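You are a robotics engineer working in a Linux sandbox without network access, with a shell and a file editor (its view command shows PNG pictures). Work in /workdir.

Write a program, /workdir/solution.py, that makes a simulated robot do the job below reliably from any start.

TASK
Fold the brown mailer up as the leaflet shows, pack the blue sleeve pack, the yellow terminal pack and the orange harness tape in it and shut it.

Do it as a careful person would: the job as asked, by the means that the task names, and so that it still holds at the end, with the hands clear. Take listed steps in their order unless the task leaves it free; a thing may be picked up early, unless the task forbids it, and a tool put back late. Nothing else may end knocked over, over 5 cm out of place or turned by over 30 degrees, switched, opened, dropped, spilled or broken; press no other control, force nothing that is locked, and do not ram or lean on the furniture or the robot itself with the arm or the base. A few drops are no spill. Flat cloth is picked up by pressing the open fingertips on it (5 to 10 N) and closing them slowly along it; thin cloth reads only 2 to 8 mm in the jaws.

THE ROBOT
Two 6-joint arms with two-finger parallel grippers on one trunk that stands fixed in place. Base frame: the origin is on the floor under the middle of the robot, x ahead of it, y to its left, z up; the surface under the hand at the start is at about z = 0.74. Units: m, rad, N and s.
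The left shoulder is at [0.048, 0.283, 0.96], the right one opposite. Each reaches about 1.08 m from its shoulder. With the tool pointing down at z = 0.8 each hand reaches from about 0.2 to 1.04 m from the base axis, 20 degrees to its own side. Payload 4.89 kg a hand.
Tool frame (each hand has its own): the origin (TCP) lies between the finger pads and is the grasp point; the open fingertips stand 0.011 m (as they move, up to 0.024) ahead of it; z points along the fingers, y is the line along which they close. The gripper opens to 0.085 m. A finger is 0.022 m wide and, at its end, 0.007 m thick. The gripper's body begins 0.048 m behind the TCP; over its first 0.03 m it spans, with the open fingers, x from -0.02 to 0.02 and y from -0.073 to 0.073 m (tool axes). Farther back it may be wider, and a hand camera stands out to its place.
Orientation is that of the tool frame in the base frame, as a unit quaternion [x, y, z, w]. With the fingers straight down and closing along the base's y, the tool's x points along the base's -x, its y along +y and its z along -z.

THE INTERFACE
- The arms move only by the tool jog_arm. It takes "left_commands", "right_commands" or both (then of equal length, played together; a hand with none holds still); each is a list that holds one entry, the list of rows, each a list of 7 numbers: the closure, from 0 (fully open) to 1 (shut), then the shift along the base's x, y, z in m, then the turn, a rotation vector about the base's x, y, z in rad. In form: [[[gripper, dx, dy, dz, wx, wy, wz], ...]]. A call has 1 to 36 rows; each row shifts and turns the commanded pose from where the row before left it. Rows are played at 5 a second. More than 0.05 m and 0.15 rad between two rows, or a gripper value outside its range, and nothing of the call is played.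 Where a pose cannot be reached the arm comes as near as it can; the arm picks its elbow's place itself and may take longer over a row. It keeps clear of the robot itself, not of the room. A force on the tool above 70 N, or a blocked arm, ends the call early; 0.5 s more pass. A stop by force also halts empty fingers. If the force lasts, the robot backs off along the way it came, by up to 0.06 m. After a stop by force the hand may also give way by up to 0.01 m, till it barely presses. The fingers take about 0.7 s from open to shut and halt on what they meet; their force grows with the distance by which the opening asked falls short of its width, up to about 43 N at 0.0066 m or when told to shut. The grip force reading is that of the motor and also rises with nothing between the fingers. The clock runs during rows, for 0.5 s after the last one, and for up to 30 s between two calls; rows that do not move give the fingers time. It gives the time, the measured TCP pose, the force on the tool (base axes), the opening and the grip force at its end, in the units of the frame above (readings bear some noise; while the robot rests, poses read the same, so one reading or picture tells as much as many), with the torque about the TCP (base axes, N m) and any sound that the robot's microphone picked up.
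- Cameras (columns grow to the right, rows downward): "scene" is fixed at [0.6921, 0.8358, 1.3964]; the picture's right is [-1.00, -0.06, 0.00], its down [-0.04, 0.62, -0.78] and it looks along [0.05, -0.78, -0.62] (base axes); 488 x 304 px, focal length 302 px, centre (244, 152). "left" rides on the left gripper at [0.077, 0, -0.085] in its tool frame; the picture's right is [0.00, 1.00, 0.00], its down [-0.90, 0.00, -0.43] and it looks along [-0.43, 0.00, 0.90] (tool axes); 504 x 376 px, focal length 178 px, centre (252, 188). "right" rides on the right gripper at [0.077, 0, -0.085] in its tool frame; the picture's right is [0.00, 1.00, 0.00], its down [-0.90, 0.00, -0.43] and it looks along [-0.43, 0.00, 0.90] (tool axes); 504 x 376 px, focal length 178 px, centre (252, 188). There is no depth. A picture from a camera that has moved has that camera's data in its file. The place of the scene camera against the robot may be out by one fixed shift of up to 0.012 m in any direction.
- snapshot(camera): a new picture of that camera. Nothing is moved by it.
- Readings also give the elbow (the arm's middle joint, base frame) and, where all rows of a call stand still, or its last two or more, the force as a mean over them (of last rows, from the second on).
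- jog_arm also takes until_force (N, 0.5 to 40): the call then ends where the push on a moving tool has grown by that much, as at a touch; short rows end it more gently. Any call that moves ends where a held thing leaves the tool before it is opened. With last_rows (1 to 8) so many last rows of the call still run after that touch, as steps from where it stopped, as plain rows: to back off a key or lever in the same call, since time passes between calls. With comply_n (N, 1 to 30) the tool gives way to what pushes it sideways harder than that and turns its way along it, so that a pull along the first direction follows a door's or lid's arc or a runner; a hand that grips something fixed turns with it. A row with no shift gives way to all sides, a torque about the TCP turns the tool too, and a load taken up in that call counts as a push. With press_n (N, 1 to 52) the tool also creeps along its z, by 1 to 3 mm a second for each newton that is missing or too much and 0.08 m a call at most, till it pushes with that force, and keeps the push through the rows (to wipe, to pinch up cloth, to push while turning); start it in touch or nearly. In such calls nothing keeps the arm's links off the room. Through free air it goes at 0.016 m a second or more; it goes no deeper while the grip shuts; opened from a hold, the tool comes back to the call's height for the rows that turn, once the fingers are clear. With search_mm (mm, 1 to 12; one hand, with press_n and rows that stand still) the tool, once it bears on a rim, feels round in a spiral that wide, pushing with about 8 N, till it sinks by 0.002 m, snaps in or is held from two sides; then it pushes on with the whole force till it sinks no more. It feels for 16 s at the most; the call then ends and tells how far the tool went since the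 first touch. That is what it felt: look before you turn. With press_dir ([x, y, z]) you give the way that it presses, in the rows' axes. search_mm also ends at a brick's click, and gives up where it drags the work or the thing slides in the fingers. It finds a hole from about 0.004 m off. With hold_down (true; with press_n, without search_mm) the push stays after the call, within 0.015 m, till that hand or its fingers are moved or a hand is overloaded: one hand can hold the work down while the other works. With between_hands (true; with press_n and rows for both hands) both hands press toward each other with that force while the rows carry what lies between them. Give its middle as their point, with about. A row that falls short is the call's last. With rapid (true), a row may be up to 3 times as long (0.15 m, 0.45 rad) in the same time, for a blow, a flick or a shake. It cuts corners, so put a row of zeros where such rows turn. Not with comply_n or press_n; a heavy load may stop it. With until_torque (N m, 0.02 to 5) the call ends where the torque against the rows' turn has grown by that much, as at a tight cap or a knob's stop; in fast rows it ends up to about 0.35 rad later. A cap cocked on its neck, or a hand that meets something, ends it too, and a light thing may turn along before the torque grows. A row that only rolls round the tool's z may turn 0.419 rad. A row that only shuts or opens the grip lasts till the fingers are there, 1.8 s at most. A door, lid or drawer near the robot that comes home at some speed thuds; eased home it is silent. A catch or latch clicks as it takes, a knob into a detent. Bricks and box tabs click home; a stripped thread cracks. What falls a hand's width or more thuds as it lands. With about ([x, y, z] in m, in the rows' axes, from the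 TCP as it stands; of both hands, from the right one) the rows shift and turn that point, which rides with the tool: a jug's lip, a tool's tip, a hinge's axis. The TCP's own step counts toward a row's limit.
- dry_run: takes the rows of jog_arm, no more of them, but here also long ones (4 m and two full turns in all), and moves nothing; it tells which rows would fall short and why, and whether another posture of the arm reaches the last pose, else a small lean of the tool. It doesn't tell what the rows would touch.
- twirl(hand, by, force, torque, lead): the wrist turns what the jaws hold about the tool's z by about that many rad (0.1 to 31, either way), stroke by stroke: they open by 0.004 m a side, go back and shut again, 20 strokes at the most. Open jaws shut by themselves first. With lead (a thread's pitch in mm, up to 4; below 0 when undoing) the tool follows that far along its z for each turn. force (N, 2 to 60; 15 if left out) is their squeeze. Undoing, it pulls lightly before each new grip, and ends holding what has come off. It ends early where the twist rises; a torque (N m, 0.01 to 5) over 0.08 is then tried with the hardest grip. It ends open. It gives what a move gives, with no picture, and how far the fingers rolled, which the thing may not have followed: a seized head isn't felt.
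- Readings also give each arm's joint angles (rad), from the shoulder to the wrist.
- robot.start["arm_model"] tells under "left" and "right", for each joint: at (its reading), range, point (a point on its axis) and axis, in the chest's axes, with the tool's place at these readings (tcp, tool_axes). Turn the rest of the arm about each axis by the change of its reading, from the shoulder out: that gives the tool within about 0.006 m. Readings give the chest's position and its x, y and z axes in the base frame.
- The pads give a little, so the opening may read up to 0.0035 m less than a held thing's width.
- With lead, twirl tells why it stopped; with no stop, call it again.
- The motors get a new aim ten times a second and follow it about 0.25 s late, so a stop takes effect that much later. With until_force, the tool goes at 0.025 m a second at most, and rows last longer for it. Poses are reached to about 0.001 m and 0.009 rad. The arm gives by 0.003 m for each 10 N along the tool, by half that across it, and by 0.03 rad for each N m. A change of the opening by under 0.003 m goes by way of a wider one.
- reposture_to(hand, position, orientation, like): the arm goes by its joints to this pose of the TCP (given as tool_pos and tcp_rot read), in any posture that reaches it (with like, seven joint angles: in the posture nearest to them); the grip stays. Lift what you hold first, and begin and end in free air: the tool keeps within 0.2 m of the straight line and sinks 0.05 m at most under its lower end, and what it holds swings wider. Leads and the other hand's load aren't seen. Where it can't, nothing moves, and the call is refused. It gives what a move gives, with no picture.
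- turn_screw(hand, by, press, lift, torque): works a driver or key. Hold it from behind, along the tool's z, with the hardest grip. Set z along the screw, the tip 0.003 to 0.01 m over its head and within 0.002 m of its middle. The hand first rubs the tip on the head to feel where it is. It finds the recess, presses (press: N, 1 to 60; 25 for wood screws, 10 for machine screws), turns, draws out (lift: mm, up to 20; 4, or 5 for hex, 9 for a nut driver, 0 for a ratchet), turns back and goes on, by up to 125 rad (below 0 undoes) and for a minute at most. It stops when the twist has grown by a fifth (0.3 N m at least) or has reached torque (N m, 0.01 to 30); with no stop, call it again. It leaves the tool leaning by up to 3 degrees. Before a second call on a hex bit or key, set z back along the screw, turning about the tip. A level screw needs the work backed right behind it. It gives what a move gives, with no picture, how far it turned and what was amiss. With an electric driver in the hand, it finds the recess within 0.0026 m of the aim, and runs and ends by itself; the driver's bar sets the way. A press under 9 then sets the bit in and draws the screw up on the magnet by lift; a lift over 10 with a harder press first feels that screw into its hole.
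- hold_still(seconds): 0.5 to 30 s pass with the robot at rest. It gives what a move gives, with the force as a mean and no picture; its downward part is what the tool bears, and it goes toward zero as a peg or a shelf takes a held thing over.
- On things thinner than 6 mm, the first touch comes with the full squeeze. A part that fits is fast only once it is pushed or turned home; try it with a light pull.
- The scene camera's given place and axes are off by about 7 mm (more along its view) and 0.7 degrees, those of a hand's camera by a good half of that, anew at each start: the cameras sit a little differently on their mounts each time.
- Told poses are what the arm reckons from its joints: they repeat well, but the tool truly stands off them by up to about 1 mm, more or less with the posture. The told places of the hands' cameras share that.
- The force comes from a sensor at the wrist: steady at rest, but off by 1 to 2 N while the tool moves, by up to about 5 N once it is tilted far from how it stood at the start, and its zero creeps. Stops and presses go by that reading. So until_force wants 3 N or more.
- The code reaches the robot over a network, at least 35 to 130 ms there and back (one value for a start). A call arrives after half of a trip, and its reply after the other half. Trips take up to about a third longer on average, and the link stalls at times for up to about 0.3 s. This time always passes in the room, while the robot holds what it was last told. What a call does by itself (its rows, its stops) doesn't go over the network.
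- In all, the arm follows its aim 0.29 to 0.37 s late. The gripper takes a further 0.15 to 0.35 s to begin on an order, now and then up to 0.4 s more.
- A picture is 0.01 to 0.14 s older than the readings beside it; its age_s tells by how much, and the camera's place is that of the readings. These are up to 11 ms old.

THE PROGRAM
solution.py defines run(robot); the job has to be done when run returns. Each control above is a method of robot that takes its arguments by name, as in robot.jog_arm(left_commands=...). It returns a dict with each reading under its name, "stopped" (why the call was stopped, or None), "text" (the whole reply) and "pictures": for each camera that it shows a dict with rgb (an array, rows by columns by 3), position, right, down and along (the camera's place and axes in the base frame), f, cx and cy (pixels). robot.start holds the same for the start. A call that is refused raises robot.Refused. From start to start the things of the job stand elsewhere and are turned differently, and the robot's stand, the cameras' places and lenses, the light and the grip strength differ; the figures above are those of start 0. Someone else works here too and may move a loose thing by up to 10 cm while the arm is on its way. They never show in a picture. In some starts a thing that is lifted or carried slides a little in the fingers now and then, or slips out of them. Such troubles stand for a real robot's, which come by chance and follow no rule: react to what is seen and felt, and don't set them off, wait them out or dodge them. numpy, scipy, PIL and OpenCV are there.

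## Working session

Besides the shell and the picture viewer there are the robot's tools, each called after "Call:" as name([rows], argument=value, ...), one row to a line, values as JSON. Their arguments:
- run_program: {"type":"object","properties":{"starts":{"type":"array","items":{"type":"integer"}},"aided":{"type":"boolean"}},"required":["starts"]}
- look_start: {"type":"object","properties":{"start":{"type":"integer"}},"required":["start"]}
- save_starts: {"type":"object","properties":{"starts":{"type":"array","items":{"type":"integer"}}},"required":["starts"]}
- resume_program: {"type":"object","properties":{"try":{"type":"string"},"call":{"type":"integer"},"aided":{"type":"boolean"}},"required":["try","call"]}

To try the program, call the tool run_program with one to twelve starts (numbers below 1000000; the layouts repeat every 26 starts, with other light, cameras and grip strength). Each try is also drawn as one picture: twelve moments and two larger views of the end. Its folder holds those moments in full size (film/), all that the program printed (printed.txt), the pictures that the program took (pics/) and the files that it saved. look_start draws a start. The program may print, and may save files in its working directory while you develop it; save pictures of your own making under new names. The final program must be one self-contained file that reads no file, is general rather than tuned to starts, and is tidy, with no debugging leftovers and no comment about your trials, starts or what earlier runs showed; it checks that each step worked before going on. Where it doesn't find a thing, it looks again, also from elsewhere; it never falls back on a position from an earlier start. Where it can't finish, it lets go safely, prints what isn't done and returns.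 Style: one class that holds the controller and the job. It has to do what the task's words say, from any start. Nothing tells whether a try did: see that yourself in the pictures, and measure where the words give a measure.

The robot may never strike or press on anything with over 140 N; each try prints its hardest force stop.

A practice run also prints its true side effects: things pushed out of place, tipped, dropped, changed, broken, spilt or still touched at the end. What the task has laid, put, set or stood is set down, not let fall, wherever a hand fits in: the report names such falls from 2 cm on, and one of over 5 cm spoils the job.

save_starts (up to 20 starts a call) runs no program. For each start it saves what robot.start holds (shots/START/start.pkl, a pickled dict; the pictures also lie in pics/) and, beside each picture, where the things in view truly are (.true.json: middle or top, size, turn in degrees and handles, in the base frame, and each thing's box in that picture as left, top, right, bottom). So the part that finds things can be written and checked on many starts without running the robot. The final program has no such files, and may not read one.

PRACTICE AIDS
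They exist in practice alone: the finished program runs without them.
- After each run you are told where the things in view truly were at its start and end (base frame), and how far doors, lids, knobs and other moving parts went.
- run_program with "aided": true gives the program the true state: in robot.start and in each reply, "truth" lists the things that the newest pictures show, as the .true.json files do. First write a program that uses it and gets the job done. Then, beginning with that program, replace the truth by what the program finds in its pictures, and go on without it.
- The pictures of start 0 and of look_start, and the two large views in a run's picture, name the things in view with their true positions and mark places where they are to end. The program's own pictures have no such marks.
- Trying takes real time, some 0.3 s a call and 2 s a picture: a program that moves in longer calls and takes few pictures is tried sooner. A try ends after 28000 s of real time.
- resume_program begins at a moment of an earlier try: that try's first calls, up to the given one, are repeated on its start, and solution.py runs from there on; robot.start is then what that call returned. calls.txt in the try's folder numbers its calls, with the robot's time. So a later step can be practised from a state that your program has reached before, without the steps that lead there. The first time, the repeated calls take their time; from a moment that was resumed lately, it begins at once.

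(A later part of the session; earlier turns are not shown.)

```bash
cd /workdir && sed -n 1,480p core.py
```

```text
"""Folds a roll-end mailer, packs three things in it and shuts it.

Lengths are in mm and angles in degrees. The mailer's frame has its origin on the table under
the middle of the floor panel, x toward the lid, y to the left and z up. Where two hands work
together, a is the one that holds the mailer and b the one that folds.
"""
import re
from collections import namedtuple
from functools import partial

import cv2
import numpy as np
from scipy.ndimage import gaussian_filter1d
from scipy.optimize import least_squares
from scipy.spatial.transform import Rotation

LEFT, RIGHT = 1, -1
NAME = {LEFT: "left", RIGHT: "right"}
OPEN = 85.0
CARD = 3.2
UPRIGHT = 10  # the least pitch that keeps a hand's body off the raised lid
ARM_LENGTH = 803.0  # upper arm and forearm, nearly stretched
DOWN = [0, 0, -1]

Pose = namedtuple("Pose", "tip axes gap")  # middle of the fingertips, tool axes, opening
View = namedtuple("View", "hand rgb place axes focal centre")  # a white-balanced picture
# solids: convex parts of known shape; rim: how far in from the outline it is coloured; screens: parts that only hide
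Thing = namedtuple("Thing", "name hues solids rim width screens", defaults=[()])


class Failed(Exception):
    """A step did not work and could not be mended."""


def sin(a):
    return np.sin(np.radians(a))


def cos(a):
    return np.cos(np.radians(a))


def wrapped(angle):
    return (angle + 180) % 360 - 180


def swung(angle, reach, behind):
    """A point so far out along a panel that is folded by an angle, and so far behind it, from the crease."""
    return reach * cos(angle) + behind * sin(angle), reach * sin(angle) - behind * cos(angle)


def turn(axis, angle):
    return Rotation.from_rotvec(np.radians(angle) * np.asarray(axis, float)).as_matrix()


def yawed(angle):
    return turn((0, 0, 1), angle)


def tool_axes(lean=0.0, toward=0.0, roll=0.0):
    """Fingers down, rolled about the vertical, then the wrist leant toward a compass angle."""
    return turn((-sin(toward), cos(toward), 0), lean) @ yawed(roll) @ np.diag([-1.0, 1.0, -1.0])


def tip_length(gap):
    """How far the fingertips stand ahead of the TCP: the fingers swing on 57.5 mm links."""
    return np.sqrt(57.5 ** 2 - (gap / 2 - 5.6) ** 2) - 33.0


def tcp(pose):
    return pose.tip - pose.axes[:, 2] * tip_length(pose.gap)


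def lattice(xs, ys, z):
    return np.stack(np.meshgrid(xs, ys, z, indexing="ij"), -1)[:, :, 0]


def prism(outline, height):
    return np.array([(x, y, z) for x, y in outline for z in (0, height)], float)


def slab(front, back, half_width, height=3):
    return prism([(x, y) for x in (front, back) for y in (-half_width, half_width)], height)


def disc(radius, height):
    return prism([(radius * cos(a), radius * sin(a)) for a in range(0, 360, 15)], height)


def pair(*outline):
    """A panel on the mailer's left and its twin on the right."""
    return [prism(outline, 3) * (1, side, 1) for side in NAME]


def hinged(solids, x, angle):
    """Panels raised about the crease at x."""
    return [(solid - (x, 0, 1.5)) @ turn((0, np.sign(x), 0), angle) + (x, 0, 1.5) for solid in solids]


STRIPS = [slab(-52, 52, 164.4), slab(-48.5, 48.5, 171.2), slab(-9, 9, 242.5),
          *pair((-48.5, 171.2), (48.5, 171.2), (45, 240), (-45, 240))]
EARS = pair((54.5, 90), (54.5, 136.4), (104, 136.4), (120, 110), (120, 90))
WINGS = pair((126, 82), (127, 92), (131, 103), (138, 114), (149, 128), (168, 143), (193, 143), (215, 82))
FRONT = [slab(-122, -51.5, 90), *(ear * (-1, 1, 1) for ear in EARS)]
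BACK = [slab(51.5, 122.3, 90), *EARS, slab(122.3, 221.9, 82), *WINGS,
        *pair((221.9, 0), (221.9, 77), (268, 77), (280, 71), (286, 58), (286, 0))]
LID_NOTCH = np.array([(127.6, 122), (131.6, 142)])  # where a fingertip sits, and where it enters
EAR_NOTCH = np.array([(-64.5, 142), (-78, 153)])

BLANK = Thing("brown mailer", (26.5, 40), STRIPS + FRONT + BACK, 60, 3)
LID_LIFTED = BLANK._replace(solids=STRIPS + FRONT, screens=hinged(BACK, 51.5, 26))
FRONT_RAISED = BLANK._replace(solids=STRIPS, screens=hinged(BACK, 51.5, 22) + hinged(FRONT, -51.5, 82))
TRAY = BLANK._replace(solids=[slab(-53, 53, 90, 72), slab(-52, 52, 94.7, 73)], screens=hinged(BACK[3:], 51.5, 90))
YELLOW = Thing("yellow terminal pack", (42, 64), [slab(-40, 40, 25, 16)], 6, 50)
TAPE = Thing("orange harness tape", (6, 25.5), [disc(27, 16)], 9, 54)
BLUE = Thing("blue sleeve pack", (210, 245), [slab(-50, 50, 26, 16)], 6, 52)
ITEMS = (YELLOW, TAPE, BLUE)  # as they are stacked, from the floor up


class MailerPacker:
    def __init__(self, robot):
        self.robot = robot
        self.reading = robot.start
        self.table_z = 740.0
        self.box = np.zeros(3)
        self.aim = {hand: self.measured(hand) for hand in NAME}
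        self.pressing = set()
        self.strained = set()
        self.clicks = 0
        self.holder = None
        self.mount = {hand: np.zeros(6) for hand in NAME}
        self.edge = None
        self.borders = []
        self.places = {}

    # ---------------------------------------------------------------- moving

    def read(self, reply):
        self.reading = reply
        self.clicks += bool(re.search("heard:.*click", reply["text"]))

    def measured(self, hand):
        name = NAME[hand]
        axes = Rotation.from_quat(self.reading[name + "_tcp_rot"]).as_matrix()
        gap = float(np.clip(1000 * self.reading[name + "_grip_width"], 0, OPEN))
        return Pose(1000 * np.array(self.reading[name + "_tool_pos"]) + axes[:, 2] * tip_length(gap), axes, gap)

    def force(self, hand):
        return np.array(self.reading[NAME[hand] + "_force"])

    def resync(self, hand):
        """Takes the measured pose as the one that the next rows start from."""
        now, gap = self.measured(hand), self.aim[hand].gap
        tip = now.tip + now.axes[:, 2] * (tip_length(gap) - tip_length(now.gap))
        self.aim[hand] = Pose(tip, now.axes, gap)

    @staticmethod
    def row(a, b):
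        shift = tcp(b) - tcp(a)
        spin = Rotation.from_matrix(b.axes @ a.axes.T).as_rotvec()
        return [float(v) for v in (np.clip(1 - b.gap / OPEN, 0, 1), *(shift / 1000), *spin)]

    @staticmethod
    def between(a, b, part):
        spin = Rotation.from_matrix(b.axes @ a.axes.T).as_rotvec()
        axes = Rotation.from_rotvec(spin * part).as_matrix() @ a.axes
        return Pose(a.tip + (b.tip - a.tip) * part, axes, a.gap + (b.gap - a.gap) * part)

    def move(self, paths, step=35.0, laden=False, **options):
        """Leads hands through their poses, leg by leg together; True if a touch stopped them."""
        legs = max(len(path) for path in paths.values())
        track = {hand: [self.aim[hand]] for hand in paths}
        for leg in range(legs):
            ends = {hand: (track[hand][-1], path[min(leg, len(path) - 1)]) for hand, path in paths.items()}
            count = 1
            for a, b in ends.values():
                spin = Rotation.from_matrix(b.axes @ a.axes.T).magnitude()
                need = max(np.linalg.norm(b.tip - a.tip) / step, spin / 0.14, abs(b.gap - a.gap) / 22)
                count = max(count, int(np.ceil(need)))
            for hand, (a, b) in ends.items():
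                track[hand] += [self.between(a, b, (i + 1) / count) for i in range(count)]
        total = len(next(iter(track.values())))
        for first in range(1, total, 36):
            commands = {}
            for hand in track:
                poses = [self.aim[hand]] + track[hand][first:first + 36]
                commands[NAME[hand] + "_commands"] = [[self.row(a, b) for a, b in zip(poses, poses[1:])]]
                self.aim[hand] = poses[-1]
            self.read(self.robot.jog_arm(**commands, **options))
            stopped = self.reading["stopped"]
            miss = max(np.linalg.norm(tcp(self.measured(hand)) - tcp(self.aim[hand])) for hand in track)
            if stopped or "press_n" in options or "out of reach" in self.reading["text"]:
                for hand in track:
                    self.resync(hand)
                    self.strained.add(hand)
            elif any(np.linalg.norm(self.force(hand)) < 4 for hand in self.strained & set(track)):
                self.settle()
            if stopped and "left the tool" in stopped and not laden:
                rest = min(first + int(re.search(r"row (\d+)", stopped).group(1)), total) - 1
                return self.move({hand: track[hand][rest:] for hand in track}, 1.01 * step, **options)
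            if stopped and ("left the tool" in stopped or "until_force" in options):
                return True
            if stopped or (miss > 25 and "press_n" not in options):
                raise Failed("an arm was held up on its way")
        return False

    def settle(self):
        """Lets the arms come to rest; where a hand then bears no load, it stands at its commanded pose."""
        self.read(self.robot.hold_still(seconds=0.6))
        for hand in NAME:
            if np.linalg.norm(self.force(hand)) < 4:
                self.resync(hand)
                self.strained.discard(hand)

    def placed(self, points, place):
        """Points of a thing that lies on the table at a place (x, y, yaw), in the base frame."""
        return np.asarray(points) @ yawed(place[2]).T + (place[0], place[1], self.table_z)

    def world(self, x, y, z):
        return self.placed((x, y, z), self.box)

    def local(self, point):
        return yawed(-self.box[2]) @ (point - self.world(0, 0, 0))

    def at(self, hand, x, y, z, lean=0.0, toward=90.0, roll=0.0, gap=0.0):
        """A pose in the mailer's frame, given for the left hand and mirrored for the right."""
        axes = yawed(self.box[2]) @ tool_axes(lean, hand * toward, hand * roll)
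        return self.within_reach(hand, Pose(self.world(x, hand * y, z), axes, gap))

    def shifted(self, hand, x=0.0, y=0.0, z=0.0):
        return self.aim[hand]._replace(tip=self.aim[hand].tip + yawed(self.box[2]) @ (x, hand * y, z))

    def pitched(self, pose, angle, x, z):
        """A pose turned about the line that runs across the mailer through x, z."""
        hinge, turning = self.world(x, 0, z), turn(yawed(self.box[2])[:, 1], angle)
        return Pose(hinge + turning @ (pose.tip - hinge), turning @ pose.axes, pose.gap)

    def raised(self, hand, height):
        return self.shifted(hand, z=max(self.table_z + height - self.aim[hand].tip[2], 0))

    def hold(self, hand, x, y, lean=25.0, toward=90.0, roll=0.0, newtons=25):
        """Pins the card to the table with the shut fingertips."""
        high, near, low = (self.at(hand, x, y, z + 11 * sin(lean), lean, toward, roll) for z in (33, 8, 4))
        self.move({hand: [high, near]})
        self.bear_down(hand, [low] * 7, newtons)
        self.note("hold")

    def bear_down(self, hand, path, newtons):
        self.move({hand: path}, press_n=newtons, press_dir=DOWN, hold_down=True)
        self.pressing.add(hand)

    def pinch(self, hand, pose, layers):
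        """Shuts the jaws on so many layers of card."""
        self.move({hand: [pose] * 4})
        if abs(self.measured(hand).gap - layers * CARD) > CARD / 2:
            self.settle()
        if abs(self.measured(hand).gap - layers * CARD) > CARD / 2:
            raise Failed("the jaws read %.1f mm on %d layers of card" % (self.measured(hand).gap, layers))

    def unhold(self, hand):
        self.move({hand: [self.shifted(hand, z=35)]}, step=12)
        self.pressing.discard(hand)

    def note(self, what):
        pass

    # ---------------------------------------------------------------- seeing

    def look(self, hands=NAME):
        self.settle()
        return [self.view(hand, self.robot.snapshot(camera=NAME[hand])["pictures"][NAME[hand]]) for hand in hands]

    @staticmethod
    def view(hand, picture):
        """Takes the brightest of the grey pixels, which show the table, for white."""
        rgb = cv2.GaussianBlur(np.asarray(picture["rgb"], np.float32), (0, 0), 0.6)
        pixels = rgb[::4, ::4].reshape(-1, 3)
        grey = pixels[np.ptp(pixels, axis=1) <= 0.22 * pixels.max(1)]
        white = np.median(grey[grey.sum(1) >= np.percentile(grey.sum(1), 80)], 0)
        axes = np.column_stack([picture[key] for key in ("right", "down", "along")])
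        centre = np.array([picture["cx"], picture["cy"]]) - 0.5
        return View(hand, rgb / (white + 1) + 0.03, 1000 * np.array(picture["position"]), axes, picture["f"], centre)

    def camera(self, view):
        """Where a camera truly was: its told place, corrected for how it sits on its mount."""
        mount = self.mount[view.hand]
        return view.place + view.axes @ mount[:3], view.axes @ turn(mount[3:], 1)

    def project(self, view, points):
        place, axes = self.camera(view)
        seen = (points - place) @ axes
        return view.centre + view.focal * seen[..., :2] / np.maximum(seen[..., 2:], 1)

    def cast(self, place, rays):
        """Where rays from a camera meet the table."""
        return place + rays * (self.table_z - place[2]) / np.minimum(rays[:, 2:], -1e-3)

    @staticmethod
    def colours(view, pixels):
        """Hue, saturation and brightness at a grid of pixels; beyond the picture all is black."""
        rgb = cv2.remap(view.rgb, np.clip(pixels, -9, 9999).astype(np.float32), None, cv2.INTER_LINEAR)
        return cv2.split(cv2.cvtColor(rgb, cv2.COLOR_RGB2HSV))

    def tint(self, view, pixels, thing):
        """How strongly pixels show a thing's colour, and which are not hidden by a black gripper."""
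        hue, saturation, value = self.colours(view, pixels)
        clear = value > 0.27
        match = np.clip(0.5 + np.minimum(hue - thing.hues[0], thing.hues[1] - hue) / 3, 0, 1)
        return saturation * clear * match, clear

    def shows(self, views, thing, xs, ys, z):
        """The share of a level patch, between limits in the mailer's frame, that is seen in a thing's colour."""
        grid = self.placed(lattice(np.linspace(*xs, 25), np.linspace(*ys, 25), z), self.box)
        tint, clear = np.concatenate([self.tint(view, self.project(view, grid), thing) for view in views], 1)
        self.note("shows %s %s %s: %.2f of %.2f" % (xs, ys, z, np.sum(tint > 0.16) / max(np.sum(clear), 1), np.mean(clear)))
        return np.sum(tint > 0.16) / max(np.sum(clear), 1)

    def search(self, views, thing):
        """Tries a thing's shape at every place and turn on a map of its colour; gives the best place."""
        height = thing.solids[0][:, 2].max()
        size = max(np.linalg.norm(solid, axis=1).max() for solid in thing.solids)
        cell = 5.0 if size > 100 else 2.5
        grid = lattice(np.arange(350, 1250, cell), np.arange(-950, 950, cell), self.table_z + height)
        votes, weights = 0.0, 1e-9
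        for view in views:
            tint, clear = self.tint(view, self.project(view, grid), thing)
            weight = clear * (view.place[2] - self.table_z) / np.linalg.norm(grid - view.place, axis=2) ** 3
            votes, weights = votes + weight * np.clip(tint / 0.1 - 1, 0, 1), weights + weight
        half = int((size + 25) / cell)
        chart = np.pad(votes / weights * (self.inland(grid) > -size), half).astype(np.float32)
        best = (-1.0, None)
        for yaw in range(-180, 180, 4) if size > 100 else range(-90, 90, 10):
            shape = np.zeros((2 * half + 1,) * 2, np.uint8)
            for solid in thing.solids:
                corners = np.int32(np.round((solid @ yawed(yaw).T)[:, 1::-1] / cell + half))
                cv2.fillConvexPoly(shape, cv2.convexHull(corners), 1)
            inward, outward = (cell * cv2.distanceTransform(mask, cv2.DIST_L2, 3) for mask in (shape, 1 - shape))
            rim, around = (inward > 0) & (inward <= thing.rim), (outward > 9) & (outward <= 24)
            scores = cv2.matchTemplate(chart, np.float32(rim / rim.sum() - around / around.sum()), cv2.TM_CCORR)
            if scores.max() > best[0]:
                best = (scores.max(), np.array([*grid[np.unravel_index(scores.argmax(), scores.shape)][:2], yaw]))
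        return best[1]

    def silhouette(self, view, thing, place):
        """Points of a thing on its outline as a camera sees it, with the outward way on the table."""
        eye, _ = self.camera(view)
        points, normals, hulls = [], [], []
        for index, solid in enumerate((*thing.solids, *thing.screens)):
            shadow = self.cast(eye, self.placed(solid, place) - eye)
            order = cv2.convexHull(np.float32(shadow[:, :2]), returnPoints=False)[:, 0]
            ways = np.cross(shadow[np.roll(order, -1)] - shadow[order], (0, 0, 1))
            ways /= np.linalg.norm(ways, axis=1, keepdims=True)
            hulls.append((ways, np.sum(ways * shadow[order], 1)))
            for a, b, way in zip(solid[order], solid[np.roll(order, -1)], ways):
                count = int(np.linalg.norm(b - a) / 4) * (index < len(thing.solids))
                points += [a + (b - a) * (i + 0.5) / count for i in range(count)]
                normals += [way] * count
        points, normals = np.array(points), np.array(normals)
        shadow, free = self.cast(eye, self.placed(points, place) - eye), np.ones(len(points), bool)
        for ways, limits in hulls:
            for margin in (1, 7):
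                free &= ((shadow + margin * normals) @ ways.T > limits).any(1)
        return points[free], shadow[free], normals[free]

    def edges(self, view, thing, place, reach):
        """Pairs a thing's outline with the edges of its colour nearby; also counts the points in sight."""
        points, shadow, normals = self.silhouette(view, thing, place)
        pixels = self.project(view, shadow)
        across = (self.project(view, shadow + np.cross(normals, (0, 0, 1))) - pixels) @ ((0, -1), (1, 0))
        across /= np.linalg.norm(across, axis=1, keepdims=True)
        scale = np.sum((self.project(view, shadow + normals) - pixels) * across, 1)
        steps = np.arange(-30, 30.1, 0.5)
        tint, clear = self.tint(view, pixels[:, None] + steps[:, None] * across[:, None], thing)
        fall = -gaussian_filter1d(tint, 2, axis=1, order=1)
        likely = np.abs(steps) <= np.minimum(reach * scale[:, None] + 1.5, 24)
        likely &= (fall >= np.roll(fall, 1, 1)) & (fall > np.roll(fall, -1, 1))
        likely &= (np.roll(tint, 3, 1) > 0.16) & (np.roll(tint, -6, 1) < 0.1)
        likely &= np.roll(clear, -6, 1) & np.roll(clear, -10, 1)
        hit = np.flatnonzero(likely.any(1))
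        peak = (fall * likely)[hit].argmax(1)
        before, top, after = (fall[hit, peak + i] for i in (-1, 0, 1))
        offset = steps[peak] + 0.25 * (after - before) / (2 * top - before - after + 1e-9)
        found = pixels[hit] + offset[:, None] * across[hit]
        rays = np.column_stack([(found - view.centre) / view.focal, np.ones(len(hit))])
        in_sight = max(clear[:, np.abs(steps) <= 5].all(1).sum(), 0.3 * len(points))
        return (view, points[hit], rays, normals[hit] * scale[hit, None]), in_sight

    def fit(self, views, thing, guess, reaches=(12, 5, 2), calibrate=False):
        """Lays a thing's outline on its edges; gives its place and the share of the outline that fits."""
        def misses(values):
            if calibrate:
                self.mount = {LEFT: values[3:9], RIGHT: values[9:]}
            result = []
            for view, points, rays, normals in matches:
                eye, axes = self.camera(view)
                apart = self.cast(eye, rays @ axes.T) - self.cast(eye, self.placed(points, values) - eye)
                result.append(np.sum(apart * normals, 1))
            return np.concatenate(result)

        start = np.concatenate([guess, np.zeros(12 * calibrate)])
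        doubt = np.array([10, 10, 5] + [4, 4, 4, 0.4, 0.4, 0.4] * 2 * calibrate)
        values = start
        for reach in reaches:
            matches, in_sight = zip(*(self.edges(view, thing, values, reach) for view in views))
            values = least_squares(lambda v: np.concatenate([misses(v), (v - start) / doubt]), values,
                                   loss="soft_l1" if reach > 5 else "cauchy", f_scale=0.7, x_scale=doubt, max_nfev=25).x
        self.last_fit = (matches, misses(values))
        return values[:3], np.sum(np.abs(misses(values)) < 1.5) / max(sum(in_sight), 30)

    def table_end(self, views, origin, headings, span):
        """Where the bright table ends, going from origin: a place on that edge, facing outward."""
        out = np.arange(0, 900, 2.0)
        grid = lattice(out, np.linspace(-span, span, 41), 0).swapaxes(0, 1)
        best = (0.2 * len(views), None)
        for yaw in headings:
            total = 0.0
            for view in views:
                _, saturation, value = self.colours(view, self.project(view, self.placed(grid, (*origin, yaw))))
                fall = -gaussian_filter1d(np.maximum(value * (1 - saturation), 0.3), 1.5, axis=1, order=1)
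                likely = (np.roll(value, -6, 1) > 0.2) & (np.roll(saturation, 4, 1) < 0.1)
                total = total + np.mean(np.tanh(10 * fall) * likely, 0)
            if total.max() > best[0]:
                best = (total.max(), np.array([*self.placed((out[total.argmax()], 0, 0), (*origin, yaw))[:2], yaw]))
        return best[1]

    def inland(self, points):
        """How far points are within those of the table's edges that were seen."""
        distance = np.full(points.shape[:-1], np.inf)
        for border in self.borders:
            distance = np.minimum(distance, (border[:2] - points[..., :2]) @ (cos(border[2]), sin(border[2])))
        return distance

    def above(self, hand, x, y, z, roll=0.0):
        return Pose(np.array([x, y, self.table_z + z]), tool_axes(roll=hand * roll), 0.0)

    def overview(self, thing):
        """Looks for a thing from high up, from one place after another; gives its place and the views."""
        for x, y, roll in ((680, 220, 0), (600, 400, 0), (760, 260, -90)):
            self.move({hand: [self.raised(hand, 130), self.above(hand, x, hand * y, 320, roll)] for hand in NAME})
            views = self.look()
            place, share = self.fit(views, thing, self.search(views, thing), (20, 10, 5))
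            self.note("overview %s %s %.2f" % (thing.name, place, share))
            if share > 0.35:
                return place, views
        raise Failed("the %s is nowhere to be seen" % thing.name)

    def survey(self):
        """Finds everything. Views of the blank with the wrists turned tell how the cameras are mounted."""
        for _ in range(3):
            self.mount = {hand: np.zeros(6) for hand in NAME}
            self.box, wide = self.overview(BLANK)
            x, y = np.clip(self.world(50, 0, 0)[:2], (650, -220), (780, 220))
            views = list(wide)
            for apart, z, roll in ((150, 220, -90), (130, 140, -170)):
                self.move({hand: [self.above(hand, x, y + hand * apart, z, roll)] for hand in NAME})
                views += self.look()
            self.move({hand: [self.above(hand, x, y + hand * 150, 200, -90), self.resting(hand)] for hand in NAME})
            self.box, share = self.fit(views, BLANK, self.box, (14, 8, 4, 2), calibrate=True)
            self.edge = self.table_end(wide, (900, y), np.arange(168, 192, 0.5), 300)
            self.note("surveyed %.2f %s" % (share, self.edge))
            if share > 0.8 and self.edge is not None:
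                break
        else:
            raise Failed("the blank and the table's edge could not be measured")
        middle = self.placed((-150, 0, 0), self.edge)[:2]
        ends = [self.table_end(wide, middle, [self.edge[2] + 90 * side], 130) for side in NAME]
        self.borders = [self.edge] + [end for end in ends if end is not None]
        self.find_items(wide)

    def find_items(self, views):
        for item in ITEMS:
            place, share = self.fit(views, item, self.search(views, item))
            self.places[item.name] = place if share > 0.35 else self.overview(item)[0]

    def relocate(self, thing, hands=NAME):
        """Measures again where the mailer is, also if it has been moved; gives the views."""
        for _ in range(2):
            views = self.look(hands)
            place, share = self.fit(views, thing, self.box)
            if share < 0.6:
```

```bash
cd /workdir && sed -n 480,860p core.py
```

```text
            if share < 0.6:
                steps = range(-105, 106, 35)
                guesses = [self.box + (x, y, 0) for x in steps for y in steps if np.hypot(x, y) < 120]
                fits = [self.fit(views, thing, guess, (25, 25, 12, 5, 2)) for guess in guesses]
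                place, share = max([(place, share)] + fits, key=lambda found: found[1])
            if share > 0.45:
                self.box = place
                self.note("relocated %.2f" % share)
                return views
        raise Failed("the mailer is not where it should be, or out of shape")

    # ---------------------------------------------------------------- handling the contents

    def resting(self, hand):
        return self.above(hand, 640, hand * 320, 160)

    def from_shoulder(self, hand, point):
        model = self.robot.start["arm_model"][NAME[hand]]
        return point - 1000 * (np.array(self.robot.start["chest position"]) + model["point"][0])

    def bearing(self, hand, point):
        way = self.from_shoulder(hand, point)
        return np.degrees(np.arctan2(way[1], way[0]))

    def reaches(self, hand, pose):
        """The wrist lies 242 behind the TCP and 133 beside the arm's plane; its first link is 100 long."""
        wrist = self.from_shoulder(hand, tcp(pose) - 242 * pose.axes[:, 2])
        out = np.linalg.norm(wrist[:2])
        link = np.array([-pose.axes[2, 2], pose.axes[:2, 2] @ wrist[:2] / out])
        return np.linalg.norm((np.sqrt(out ** 2 - 133 ** 2), wrist[2]) - 100 * link / np.linalg.norm(link)) < ARM_LENGTH

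    def within_reach(self, hand, pose):
        """The pose, with the wrist leant toward the shoulder as far as the arm's length demands."""
        bearing = self.bearing(hand, pose.tip)
        for lean in range(36):
            leant = pose._replace(axes=turn((sin(bearing), -cos(bearing), 0), lean) @ pose.axes)
            if self.reaches(hand, leant):
                break
        return leant

    def on_item(self, item, place, pitch, tilt=0.0, z=0.0, play=-8.0):
        """Jaws across an item's middle, pitched about their closing line and tilted sideways."""
        axes = yawed(place[2]) @ turn((1, 0, 0), tilt) @ tool_axes(pitch, 180)
        z += max(4.5 if item is BLUE else 2.5, 1 + (item.width + max(play, 0)) / 2 * abs(sin(tilt))) + 11 * sin(pitch)
        return Pose(self.placed((0, 0, z), place), axes, min(item.width + play, OPEN))

    def grip_for(self, hand, item, place):
        """The least leant grip within a hand's reach, as place, pitch and tilt; None if there is none."""
        bearing = self.bearing(hand, self.placed((0, 0, 0), place))
        yaw = bearing if item is TAPE else bearing + wrapped(2 * (place[2] - bearing)) / 2
        for tilt in np.copysign((0, 6, 11), bearing - yaw):
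            for pitch in (UPRIGHT, 18, 26, 34):
                grip = (np.array([*place[:2], yaw]), pitch, tilt)
                if self.reaches(hand, self.on_item(item, *grip)):
                    return grip
        return None

    def holds(self, hand, item):
        return abs(self.measured(hand).gap + 1 - item.width) < 4.5

    def hover(self, hand, item):
        """Looks at an item from just above; True if it lies where it was thought to."""
        grip = self.grip_for(hand, item, self.places[item.name])
        over = self.on_item(item, *grip, z=65, play=OPEN)
        self.move({hand: [self.resting(hand), over], -hand: [self.resting(-hand)]})
        views = self.look([hand])
        place, share = self.fit(views, item, self.search(views, item))
        self.note("hover %s %s %.2f" % (item.name, place, share))
        if share < 0.6:
            self.move({hand: [self.resting(hand)]})
            place = self.overview(item)[0]
        self.places[item.name] = place
        off = place - grip[0]
        return share >= 0.6 and np.linalg.norm(off[:2]) < 15 and (item is TAPE or abs(sin(off[2])) < 0.25)

    def pick(self, hand, item, grip):
        """Takes an item from the table; False if the fingers met something or came up without it."""
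        up = self.on_item(item, *grip, z=65, play=20)
        self.move({hand: [self.on_item(item, *grip, z=18, play=20)]})
        if not self.move({hand: [self.on_item(item, *grip, play=20)]}, until_force=8):
            self.move({hand: [self.on_item(item, *grip, play=play) for play in (12, 6, 0, -8, -8, -8, -8)]})
            self.note("gripped")
            if self.holds(hand, item) and self.bring(hand, item, [self.on_item(item, *grip, z=25)], step=10):
                return True
        self.move({hand: [self.aim[hand]._replace(gap=up.gap)] * 4 + [up, self.resting(hand)]})
        return False

    def bring(self, hand, item, path, **options):
        """Carries an item along a path; True if it is still in the jaws."""
        self.move({hand: path}, laden=True, **options)
        return self.holds(hand, item)

    def set_down(self, hand, item, grip, z):
        """Lowers an item till it bears on what is under it, and lets go."""
        if self.bring(hand, item, [self.on_item(item, *grip, z=z + 14)], step=15):
            self.note("low")
            self.bring(hand, item, [self.on_item(item, *grip, z=z - 3)], step=2, until_force=4)
        self.note("down")
        self.move({hand: [self.measured(hand)._replace(gap=item.width + 6.0)] * 5})
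        self.note("let go")
        self.move({hand: [self.on_item(item, *grip, z=95, play=6)]}, step=20)

    def hands_for(self, item):
        """The hands that reach an item, with their grips, the nearer hand first."""
        place = self.places[item.name]
        grips = [(hand, self.grip_for(hand, item, place)) for hand in sorted(NAME, key=lambda hand: -hand * place[1])]
        if not any(grip for _, grip in grips):
            raise Failed("the %s is out of reach" % item.name)
        return [(hand, grip) for hand, grip in grips if grip]

    def room(self, shapes):
        """Gives a function that tells how far points on the table are from the nearest of some shapes."""
        def cells(points):
            return np.int32(np.clip(np.round(points[..., :2] / 5) + (0, 220), 0, (319, 439)))

        free = np.ones((320, 440), np.uint8)
        for shape in shapes:
            cv2.fillConvexPoly(free, cv2.convexHull(cells(shape)[:, ::-1]), 0)
        distance = 5 * cv2.distanceTransform(free, cv2.DIST_L2, 5)
        return lambda points: distance[tuple(np.moveaxis(cells(points), -1, 0))]

    def work_area(self):
        """What the blank sweeps on its way to the table's edge, and the hands while they fold it."""
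        stops = [self.box] + [goal for goal, _ in self.route()]
        shapes = [self.placed(solid, a + (b - a) * part) for a, b in zip(stops, stops[1:])
                  for part in np.linspace(0, 1, 12) for solid in (*BLANK.solids, slab(110, 150, 155))]
        zones = slab(0, 105, 370), slab(0, 500, 170), slab(200, 275, 115) + (0, 115, 0)
        return shapes + [self.placed(zone, stops[-1]) for zone in zones]

    def parking_place(self, hand, item):
        """The nearest free place outside the work area that a hand reaches with ease, or None."""
        others = [self.placed(other.solids[0], self.places[other.name]) for other in ITEMS if other is not item]
        spots = np.array([(x, hand * y, self.table_z) for x in range(500, 950, 10) for y in range(200, 620, 10)])
        half = item.solids[0][:, 0].max()
        needed = spots[:, None] + [(x, y, 0) for x in (-half, 0, half) for y in (-35, 0, 35)]
        clear = np.minimum(self.room(self.work_area() + others)(needed), self.inland(needed))
        cost = np.linalg.norm(spots[:, :2] - self.places[item.name][:2], axis=1) - 8 * np.minimum(clear.min(1), 45)
        for index in np.argsort(cost):
            if clear[index].min() >= 20 and self.reaches(hand, Pose(spots[index], tool_axes(), 0.0)):
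                return np.array([*spots[index, :2], 0.0])
        return None

    def in_the_way(self):
        """The items that lie in the work area, or too far off for the grip that packing needs."""
        room, items = self.room(self.work_area()), []
        for item in ITEMS:
            _, (_, pitch, tilt) = self.hands_for(item)[0]
            outline = np.vstack([item.solids[0] * (part, 1, 1) for part in (1, 0.5, 0)])
            if (pitch, tilt) != (UPRIGHT, 0) or room(self.placed(outline, self.places[item.name])).min() < 15:
                items.append(item)
        return items

    def park(self, item):
        """One try at moving an item out of the way."""
        for hand, _ in self.hands_for(item):
            spot = self.parking_place(hand, item)
            if spot is not None:
                grip = self.hover(hand, item) and self.grip_for(hand, item, self.places[item.name])
                if grip and self.pick(hand, item, grip):
                    if self.bring(hand, item, [self.on_item(item, spot, *grip[1:], z=25)], step=25):
                        self.set_down(hand, item, (spot, *grip[1:]), 0)
                    self.places[item.name] = np.array([*self.aim[hand].tip[:2], 0.0])
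                    self.move({hand: [self.shifted(hand, z=40), self.resting(hand)]})
                return
        raise Failed("there is no room to put the %s aside" % item.name)

    def drag(self, hand, start, goal, lean, toward):
        """Draws a thing along under the shut fingertips, between two spots in the mailer's frame."""
        def finger(spot, z):
            x, y = spot + 14 * (goal - start) / np.linalg.norm(goal - start)
            return self.at(hand, x, hand * y, z, lean, toward)

        self.move({hand: [self.resting(hand), finger(start, 120), finger(start, 90)]})
        if self.move({hand: [finger(start, 12)]}, step=4, until_force=4):
            self.note("drag from")
            z = self.local(self.aim[hand].tip)[2]
            self.move({hand: [finger(start, z)] * 4 + [finger(goal, z)]}, step=4, press_n=6, press_dir=DOWN)
            self.note("drag to")
        self.move({hand: [self.raised(hand, 120), self.resting(hand)]})

    def spot(self, place):
        return self.local(self.placed((0, 0, 0), place))[:2]

    def crowded(self, item, grip):
        """True if the hand's body or its camera would meet the erected mailer in this grip."""
        body = lattice(np.arange(-40, 41, 10), np.arange(-75, 76, 10), -85)
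        camera = lattice(np.arange(40, 101, 10), np.arange(-25, 26, 10), -85)
        room = self.room([self.placed(solid, self.box) for solid in (slab(-53, 53, 95), slab(35, 55, 143))])
        pose = self.on_item(item, *grip)
        return any(room(tcp(pose) + part @ pose.axes.T).min() < 8 for part in (body, camera))

    def pack(self, item, z):
        """Lays an item in the middle of the mailer, on the stack that has reached this height."""
        for _ in range(12):
            hand, grip = self.hands_for(item)[0]
            if self.crowded(item, grip):
                spot = self.spot(grip[0])
                self.drag(hand, spot, spot + (0, 80 * hand), 40, 90)
            elif grip[1] > 18 or grip[2]:
                self.park(item)
            else:
                grip = self.hover(hand, item) and self.grip_for(hand, item, self.places[item.name])
                if not grip or not self.pick(hand, item, grip):
                    continue
                self.carry_in(hand, item, grip[1], z)
                self.move({hand: [self.raised(hand, 100)]})
                if self.lies_inside(hand, item, z):
                    return
            self.places[item.name] = self.overview(item)[0]
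        raise Failed("the %s could not be packed" % item.name)

    def carry_in(self, hand, item, pitch, z):
        """The long pack only fits across the mailer; the hand then leans away from the upright lid."""
        def grip(x, y, yaw):
            return np.array([*self.world(x, hand * y, 0)[:2], self.box[2] + yaw]), pitch, tilt

        yaw, tilt, lane, x = (-90 * hand, 5 * hand, -25, -6) if item is BLUE else (0, 0, -8, 0)
        if self.bring(hand, item, [self.on_item(item, *grip(-10, 290, yaw / 2), z=30)], step=25):
            self.look_into_tray(-hand)
            stops = (lane, 170, 88), (lane, 0, 88), (x - 4, 0, 76)
            way_in = [self.on_item(item, *grip(*stop[:2], yaw), z=stop[2]) for stop in stops]
            if self.bring(hand, item, way_in, step=20):
                self.set_down(hand, item, grip(x, 0, yaw), z)

    def look_into_tray(self, hand, y=70.0):
        self.move({hand: [self.at(hand, -35, stop, 150, roll=-90) for stop in (70, y)]})
        views = self.relocate(TRAY, [hand])
        self.move({hand: [self.at(hand, -35, 220, 150, roll=-90), self.resting(hand)]})
        return views

    def lies_inside(self, hand, item, z):
        """True if an item is seen in the mailer. Off the middle it would block a wing or the flap, so it is moved."""
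        stacked = item._replace(solids=[item.solids[0] + (0, 0, z)])
        for _ in range(3):
            views = self.look_into_tray(hand, -60)
            grid = self.placed(lattice(np.arange(-48, 49), np.arange(-80, 81), z + 8), self.box)
            area = np.sum(self.tint(views[0], self.project(views[0], grid), item)[0] > 0.25)
            self.note("packed %d" % area)
            if area < 300:
                return False
            spot = self.spot(self.fit(views, stacked, self.search(views, stacked))[0])
            self.note("lies %s" % spot)
            if np.linalg.norm(spot) < (6 if item is YELLOW else 15):
                break
            hand = LEFT if spot[1] > 0 else RIGHT
            self.hold_rim(-hand, -12)
            self.drag(hand, spot, np.zeros(2), UPRIGHT, 180)
            self.leave_rim(-hand)
        return True

    # ---------------------------------------------------------------- placing the blank

    def route(self):
        """The moves that leave the blank's front wall out over the table's edge: goals, and a notch for each hand."""
        def on_table(inward, y, yaw):
            x = self.edge[0] - (y - self.edge[1]) * np.tan(np.radians(self.edge[2])) - inward / cos(self.edge[2])
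            return np.array([x, y, self.box[2] + yaw - askew])

        askew = wrapped(self.box[2] - self.edge[2] + 180)
        side = LEFT if askew > 0 else RIGHT
        moves = [(on_table(165, -30 * side, 90 * side), {-side: EAR_NOTCH * (1, side), side: LID_NOTCH * (1, -side)}),
                 (on_table(110, -20 * side, 25 * side), {-side: EAR_NOTCH * (1, -side), side: LID_NOTCH * (1, side)}),
                 (on_table(25, -20, 0), {hand: LID_NOTCH * (1, hand) for hand in NAME})]
        return moves[int(abs(askew) < 105) + int(abs(askew) < 55):]

    def place_blank(self):
        """Clears the work area and brings the blank to the table's edge, looking afresh after each move."""
        for _ in range(20):
            (goal, notches), blockers = self.route()[0], self.in_the_way()
            if blockers:
                self.park(blockers[0])
                if self.in_the_way():
                    continue
            elif np.all(np.abs(goal - self.box) < (5, 15, 2.5)):
                return
            else:
                self.slide_blank(goal, notches)
            self.box, views = self.overview(BLANK)
            self.find_items(views)
        raise Failed("the blank could not be brought to the table's edge")

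    def slide_blank(self, goal, notches):
        """Puts a fingertip in a notch on either side of the blank and leads it over the table."""
        def finger(hand, out, z):
            seat, mouth = notches[hand]
            tip = self.world(*(seat + (mouth - seat) * out), z)
            pose = self.within_reach(hand, Pose(tip, tool_axes(roll=self.box[2] + flip), 0.0))
            return pose._replace(tip=tip + (0, 0, np.abs(pose.axes[2, :2]) @ (11, 4.3)))

        flip = 180 * (cos((self.box[2] + goal[2]) / 2) < 0)
        expected = self.box
        self.move({hand: [self.resting(hand), finger(hand, 1, 70)] for hand in NAME})
        self.relocate(BLANK)
        if np.abs(self.box - expected).max() > 10:
            return
        if min(self.inland(finger(hand, 1, 0).tip) for hand in NAME) < 0:
            raise Failed("the blank hangs too far over the table's edge")
        self.move({hand: [finger(hand, 1, 8)] for hand in NAME})
        self.move({hand: [finger(hand, 1, 1)] * 8 for hand in NAME}, step=4, press_n=6, press_dir=DOWN)
        low = {hand: self.aim[hand].tip[2] - finger(hand, 1, 0).tip[2] for hand in NAME}
        self.note("touched")
        start, paths = self.box, {hand: [finger(hand, out, low[hand]) for out in (0.55, 0.25, 0)] for hand in NAME}
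        for part in np.linspace(0, 1, 13)[1:]:
            self.box = start + (goal - start) * part
            for hand in NAME:
                paths[hand].append(finger(hand, 0, low[hand]))
        self.move(paths, step=10, press_n=6, press_dir=DOWN)
        self.note("slid")
        self.move({hand: [finger(hand, 0.3, 4), finger(hand, 1, 100)] for hand in NAME}, step=20)

    # ---------------------------------------------------------------- folding

    def behind_lid(self, hand, angle, y=57.0):
        """Fingertips under the edge of the tuck flap, with the back wall raised by this angle."""
        x, z = swung(angle, 192, 9 + 21 * max(cos(angle), 0) + 3 * max(-cos(angle), 0))
        return self.at(hand, 51.5 + x, y, max(1.5 + z, 12), 52)

    def lift_lid(self):
        """Rocks the blank over the table's edge to get a finger under its far end, and starts the back crease."""
        a, b = RIGHT, LEFT
        ready = self.behind_lid(b, 0, 100)
        self.move({a: [self.at(a, -105, 35, 100, 10), self.at(a, -105, 35, 12, 10)],
                   b: [ready._replace(tip=ready.tip + (0, 60, 80)), ready._replace(tip=ready.tip + (0, 60, 10))]})
        self.move({a: [self.at(a, -105, 35, -12, 10)]}, step=5)
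        self.note("seesaw")
        self.move({b: [ready, self.behind_lid(b, 0)]}, step=15)
        self.move({a: [self.at(a, -105, 35, 15, 10)]}, step=6)
        self.move({a: [self.at(a, -60, 35, 50, 25, 110)]})
        self.hold(a, 33, 5, 25, 110)
        up_and_down = [self.behind_lid(b, angle) for angle in (*range(10, 76, 5), *range(65, 14, -10))]
        self.move({b: up_and_down + [self.behind_lid(b, 15, 170)]}, step=25)
        self.note("lid lifted")
        self.move({b: [self.at(b, 150, 210, 110, 30), self.at(b, 20, 120, 160)]})
        if self.shows(self.relocate(LID_LIFTED, [b]), BLANK, (205, 225), (-175, -160), 0) < 0.5:
            raise Failed("the lid has not come up")

    def at_front(self, hand, x, z, y=28.0):
        return self.at(hand, x, y, z, 42, 160, -20)

    def press_over(self, hand, way_in, way_out, panel, step=10):
        """Presses a panel past where it is to stay, since card springs back; it must be felt pushing back."""
        self.move({hand: way_in}, step=8)
        self.note(panel + " pressed")
        pressed = self.force(hand)
        self.move({hand: way_out}, step=step)
        if np.linalg.norm(pressed - self.force(hand)) < 3:
            raise Failed("the %s was not felt under the fingers" % panel)

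    def crease(self, hand, on_wall, panel):
        way_in = [on_wall(angle) for angle in (100, 115, 130, 140, 146, 150)] + [on_wall(153)] * 13
        way_out = [on_wall(angle) for angle in range(145, 69, -15)]
        for _ in range(3):
            self.press_over(hand, way_in, way_out, panel)

    def raise_front_wall(self):
        def on_wall(angle):
            x, z = swung(angle, 54, np.interp(angle, (90, 135, 160), (10, 3, 6)))
            return self.at_front(b, -51.5 - x, 1.5 + z)

        b = LEFT
        self.move({b: [self.at(b, -60, 150, 110, 30, 130, -20)] + [self.at_front(b, -145, z) for z in (80, -30)]})
        scoop = [self.at_front(b, x, z) for x, z in ((-115, -30), (-115, -5), (-108, 15), (-90, 33))]
        self.move({b: scoop + [on_wall(80)]}, step=7)
        self.crease(b, on_wall, "front wall")
        self.move({b: [self.at_front(b, -110, 80)]})
        self.note("front done")

    def raise_back_wall(self):
        def on_wall(angle):
            x, z = swung(max(angle, 85), 56, 4)
            return self.at(b, 51.5 + x, 0, 1.5 + z, np.interp(angle, (85, 130), (45, 30)), 45, -110)

        a, b = RIGHT, LEFT
        self.unhold(a)
        self.move({a: [self.at(a, 10, 60, 60, 25, 90, -30), self.at(a, 15, 153, 50, 35, 90, -90)],
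                   b: [self.at(b, -80, 100, 140, 30, 130, -20), self.at(b, 50, 70, 190)]})
        self.hold(a, 15, 153, 35, 90, -90, 30)
        self.relocate(FRONT_RAISED, [b])
        self.move({b: [self.at(b, 150, 240, 130, 45), self.behind_lid(b, 15, 190)]})
        self.move({b: [self.behind_lid(b, angle) for angle in range(15, 131, 5)] + [on_wall(130)]}, step=18)
        self.crease(b, on_wall, "back wall")
```

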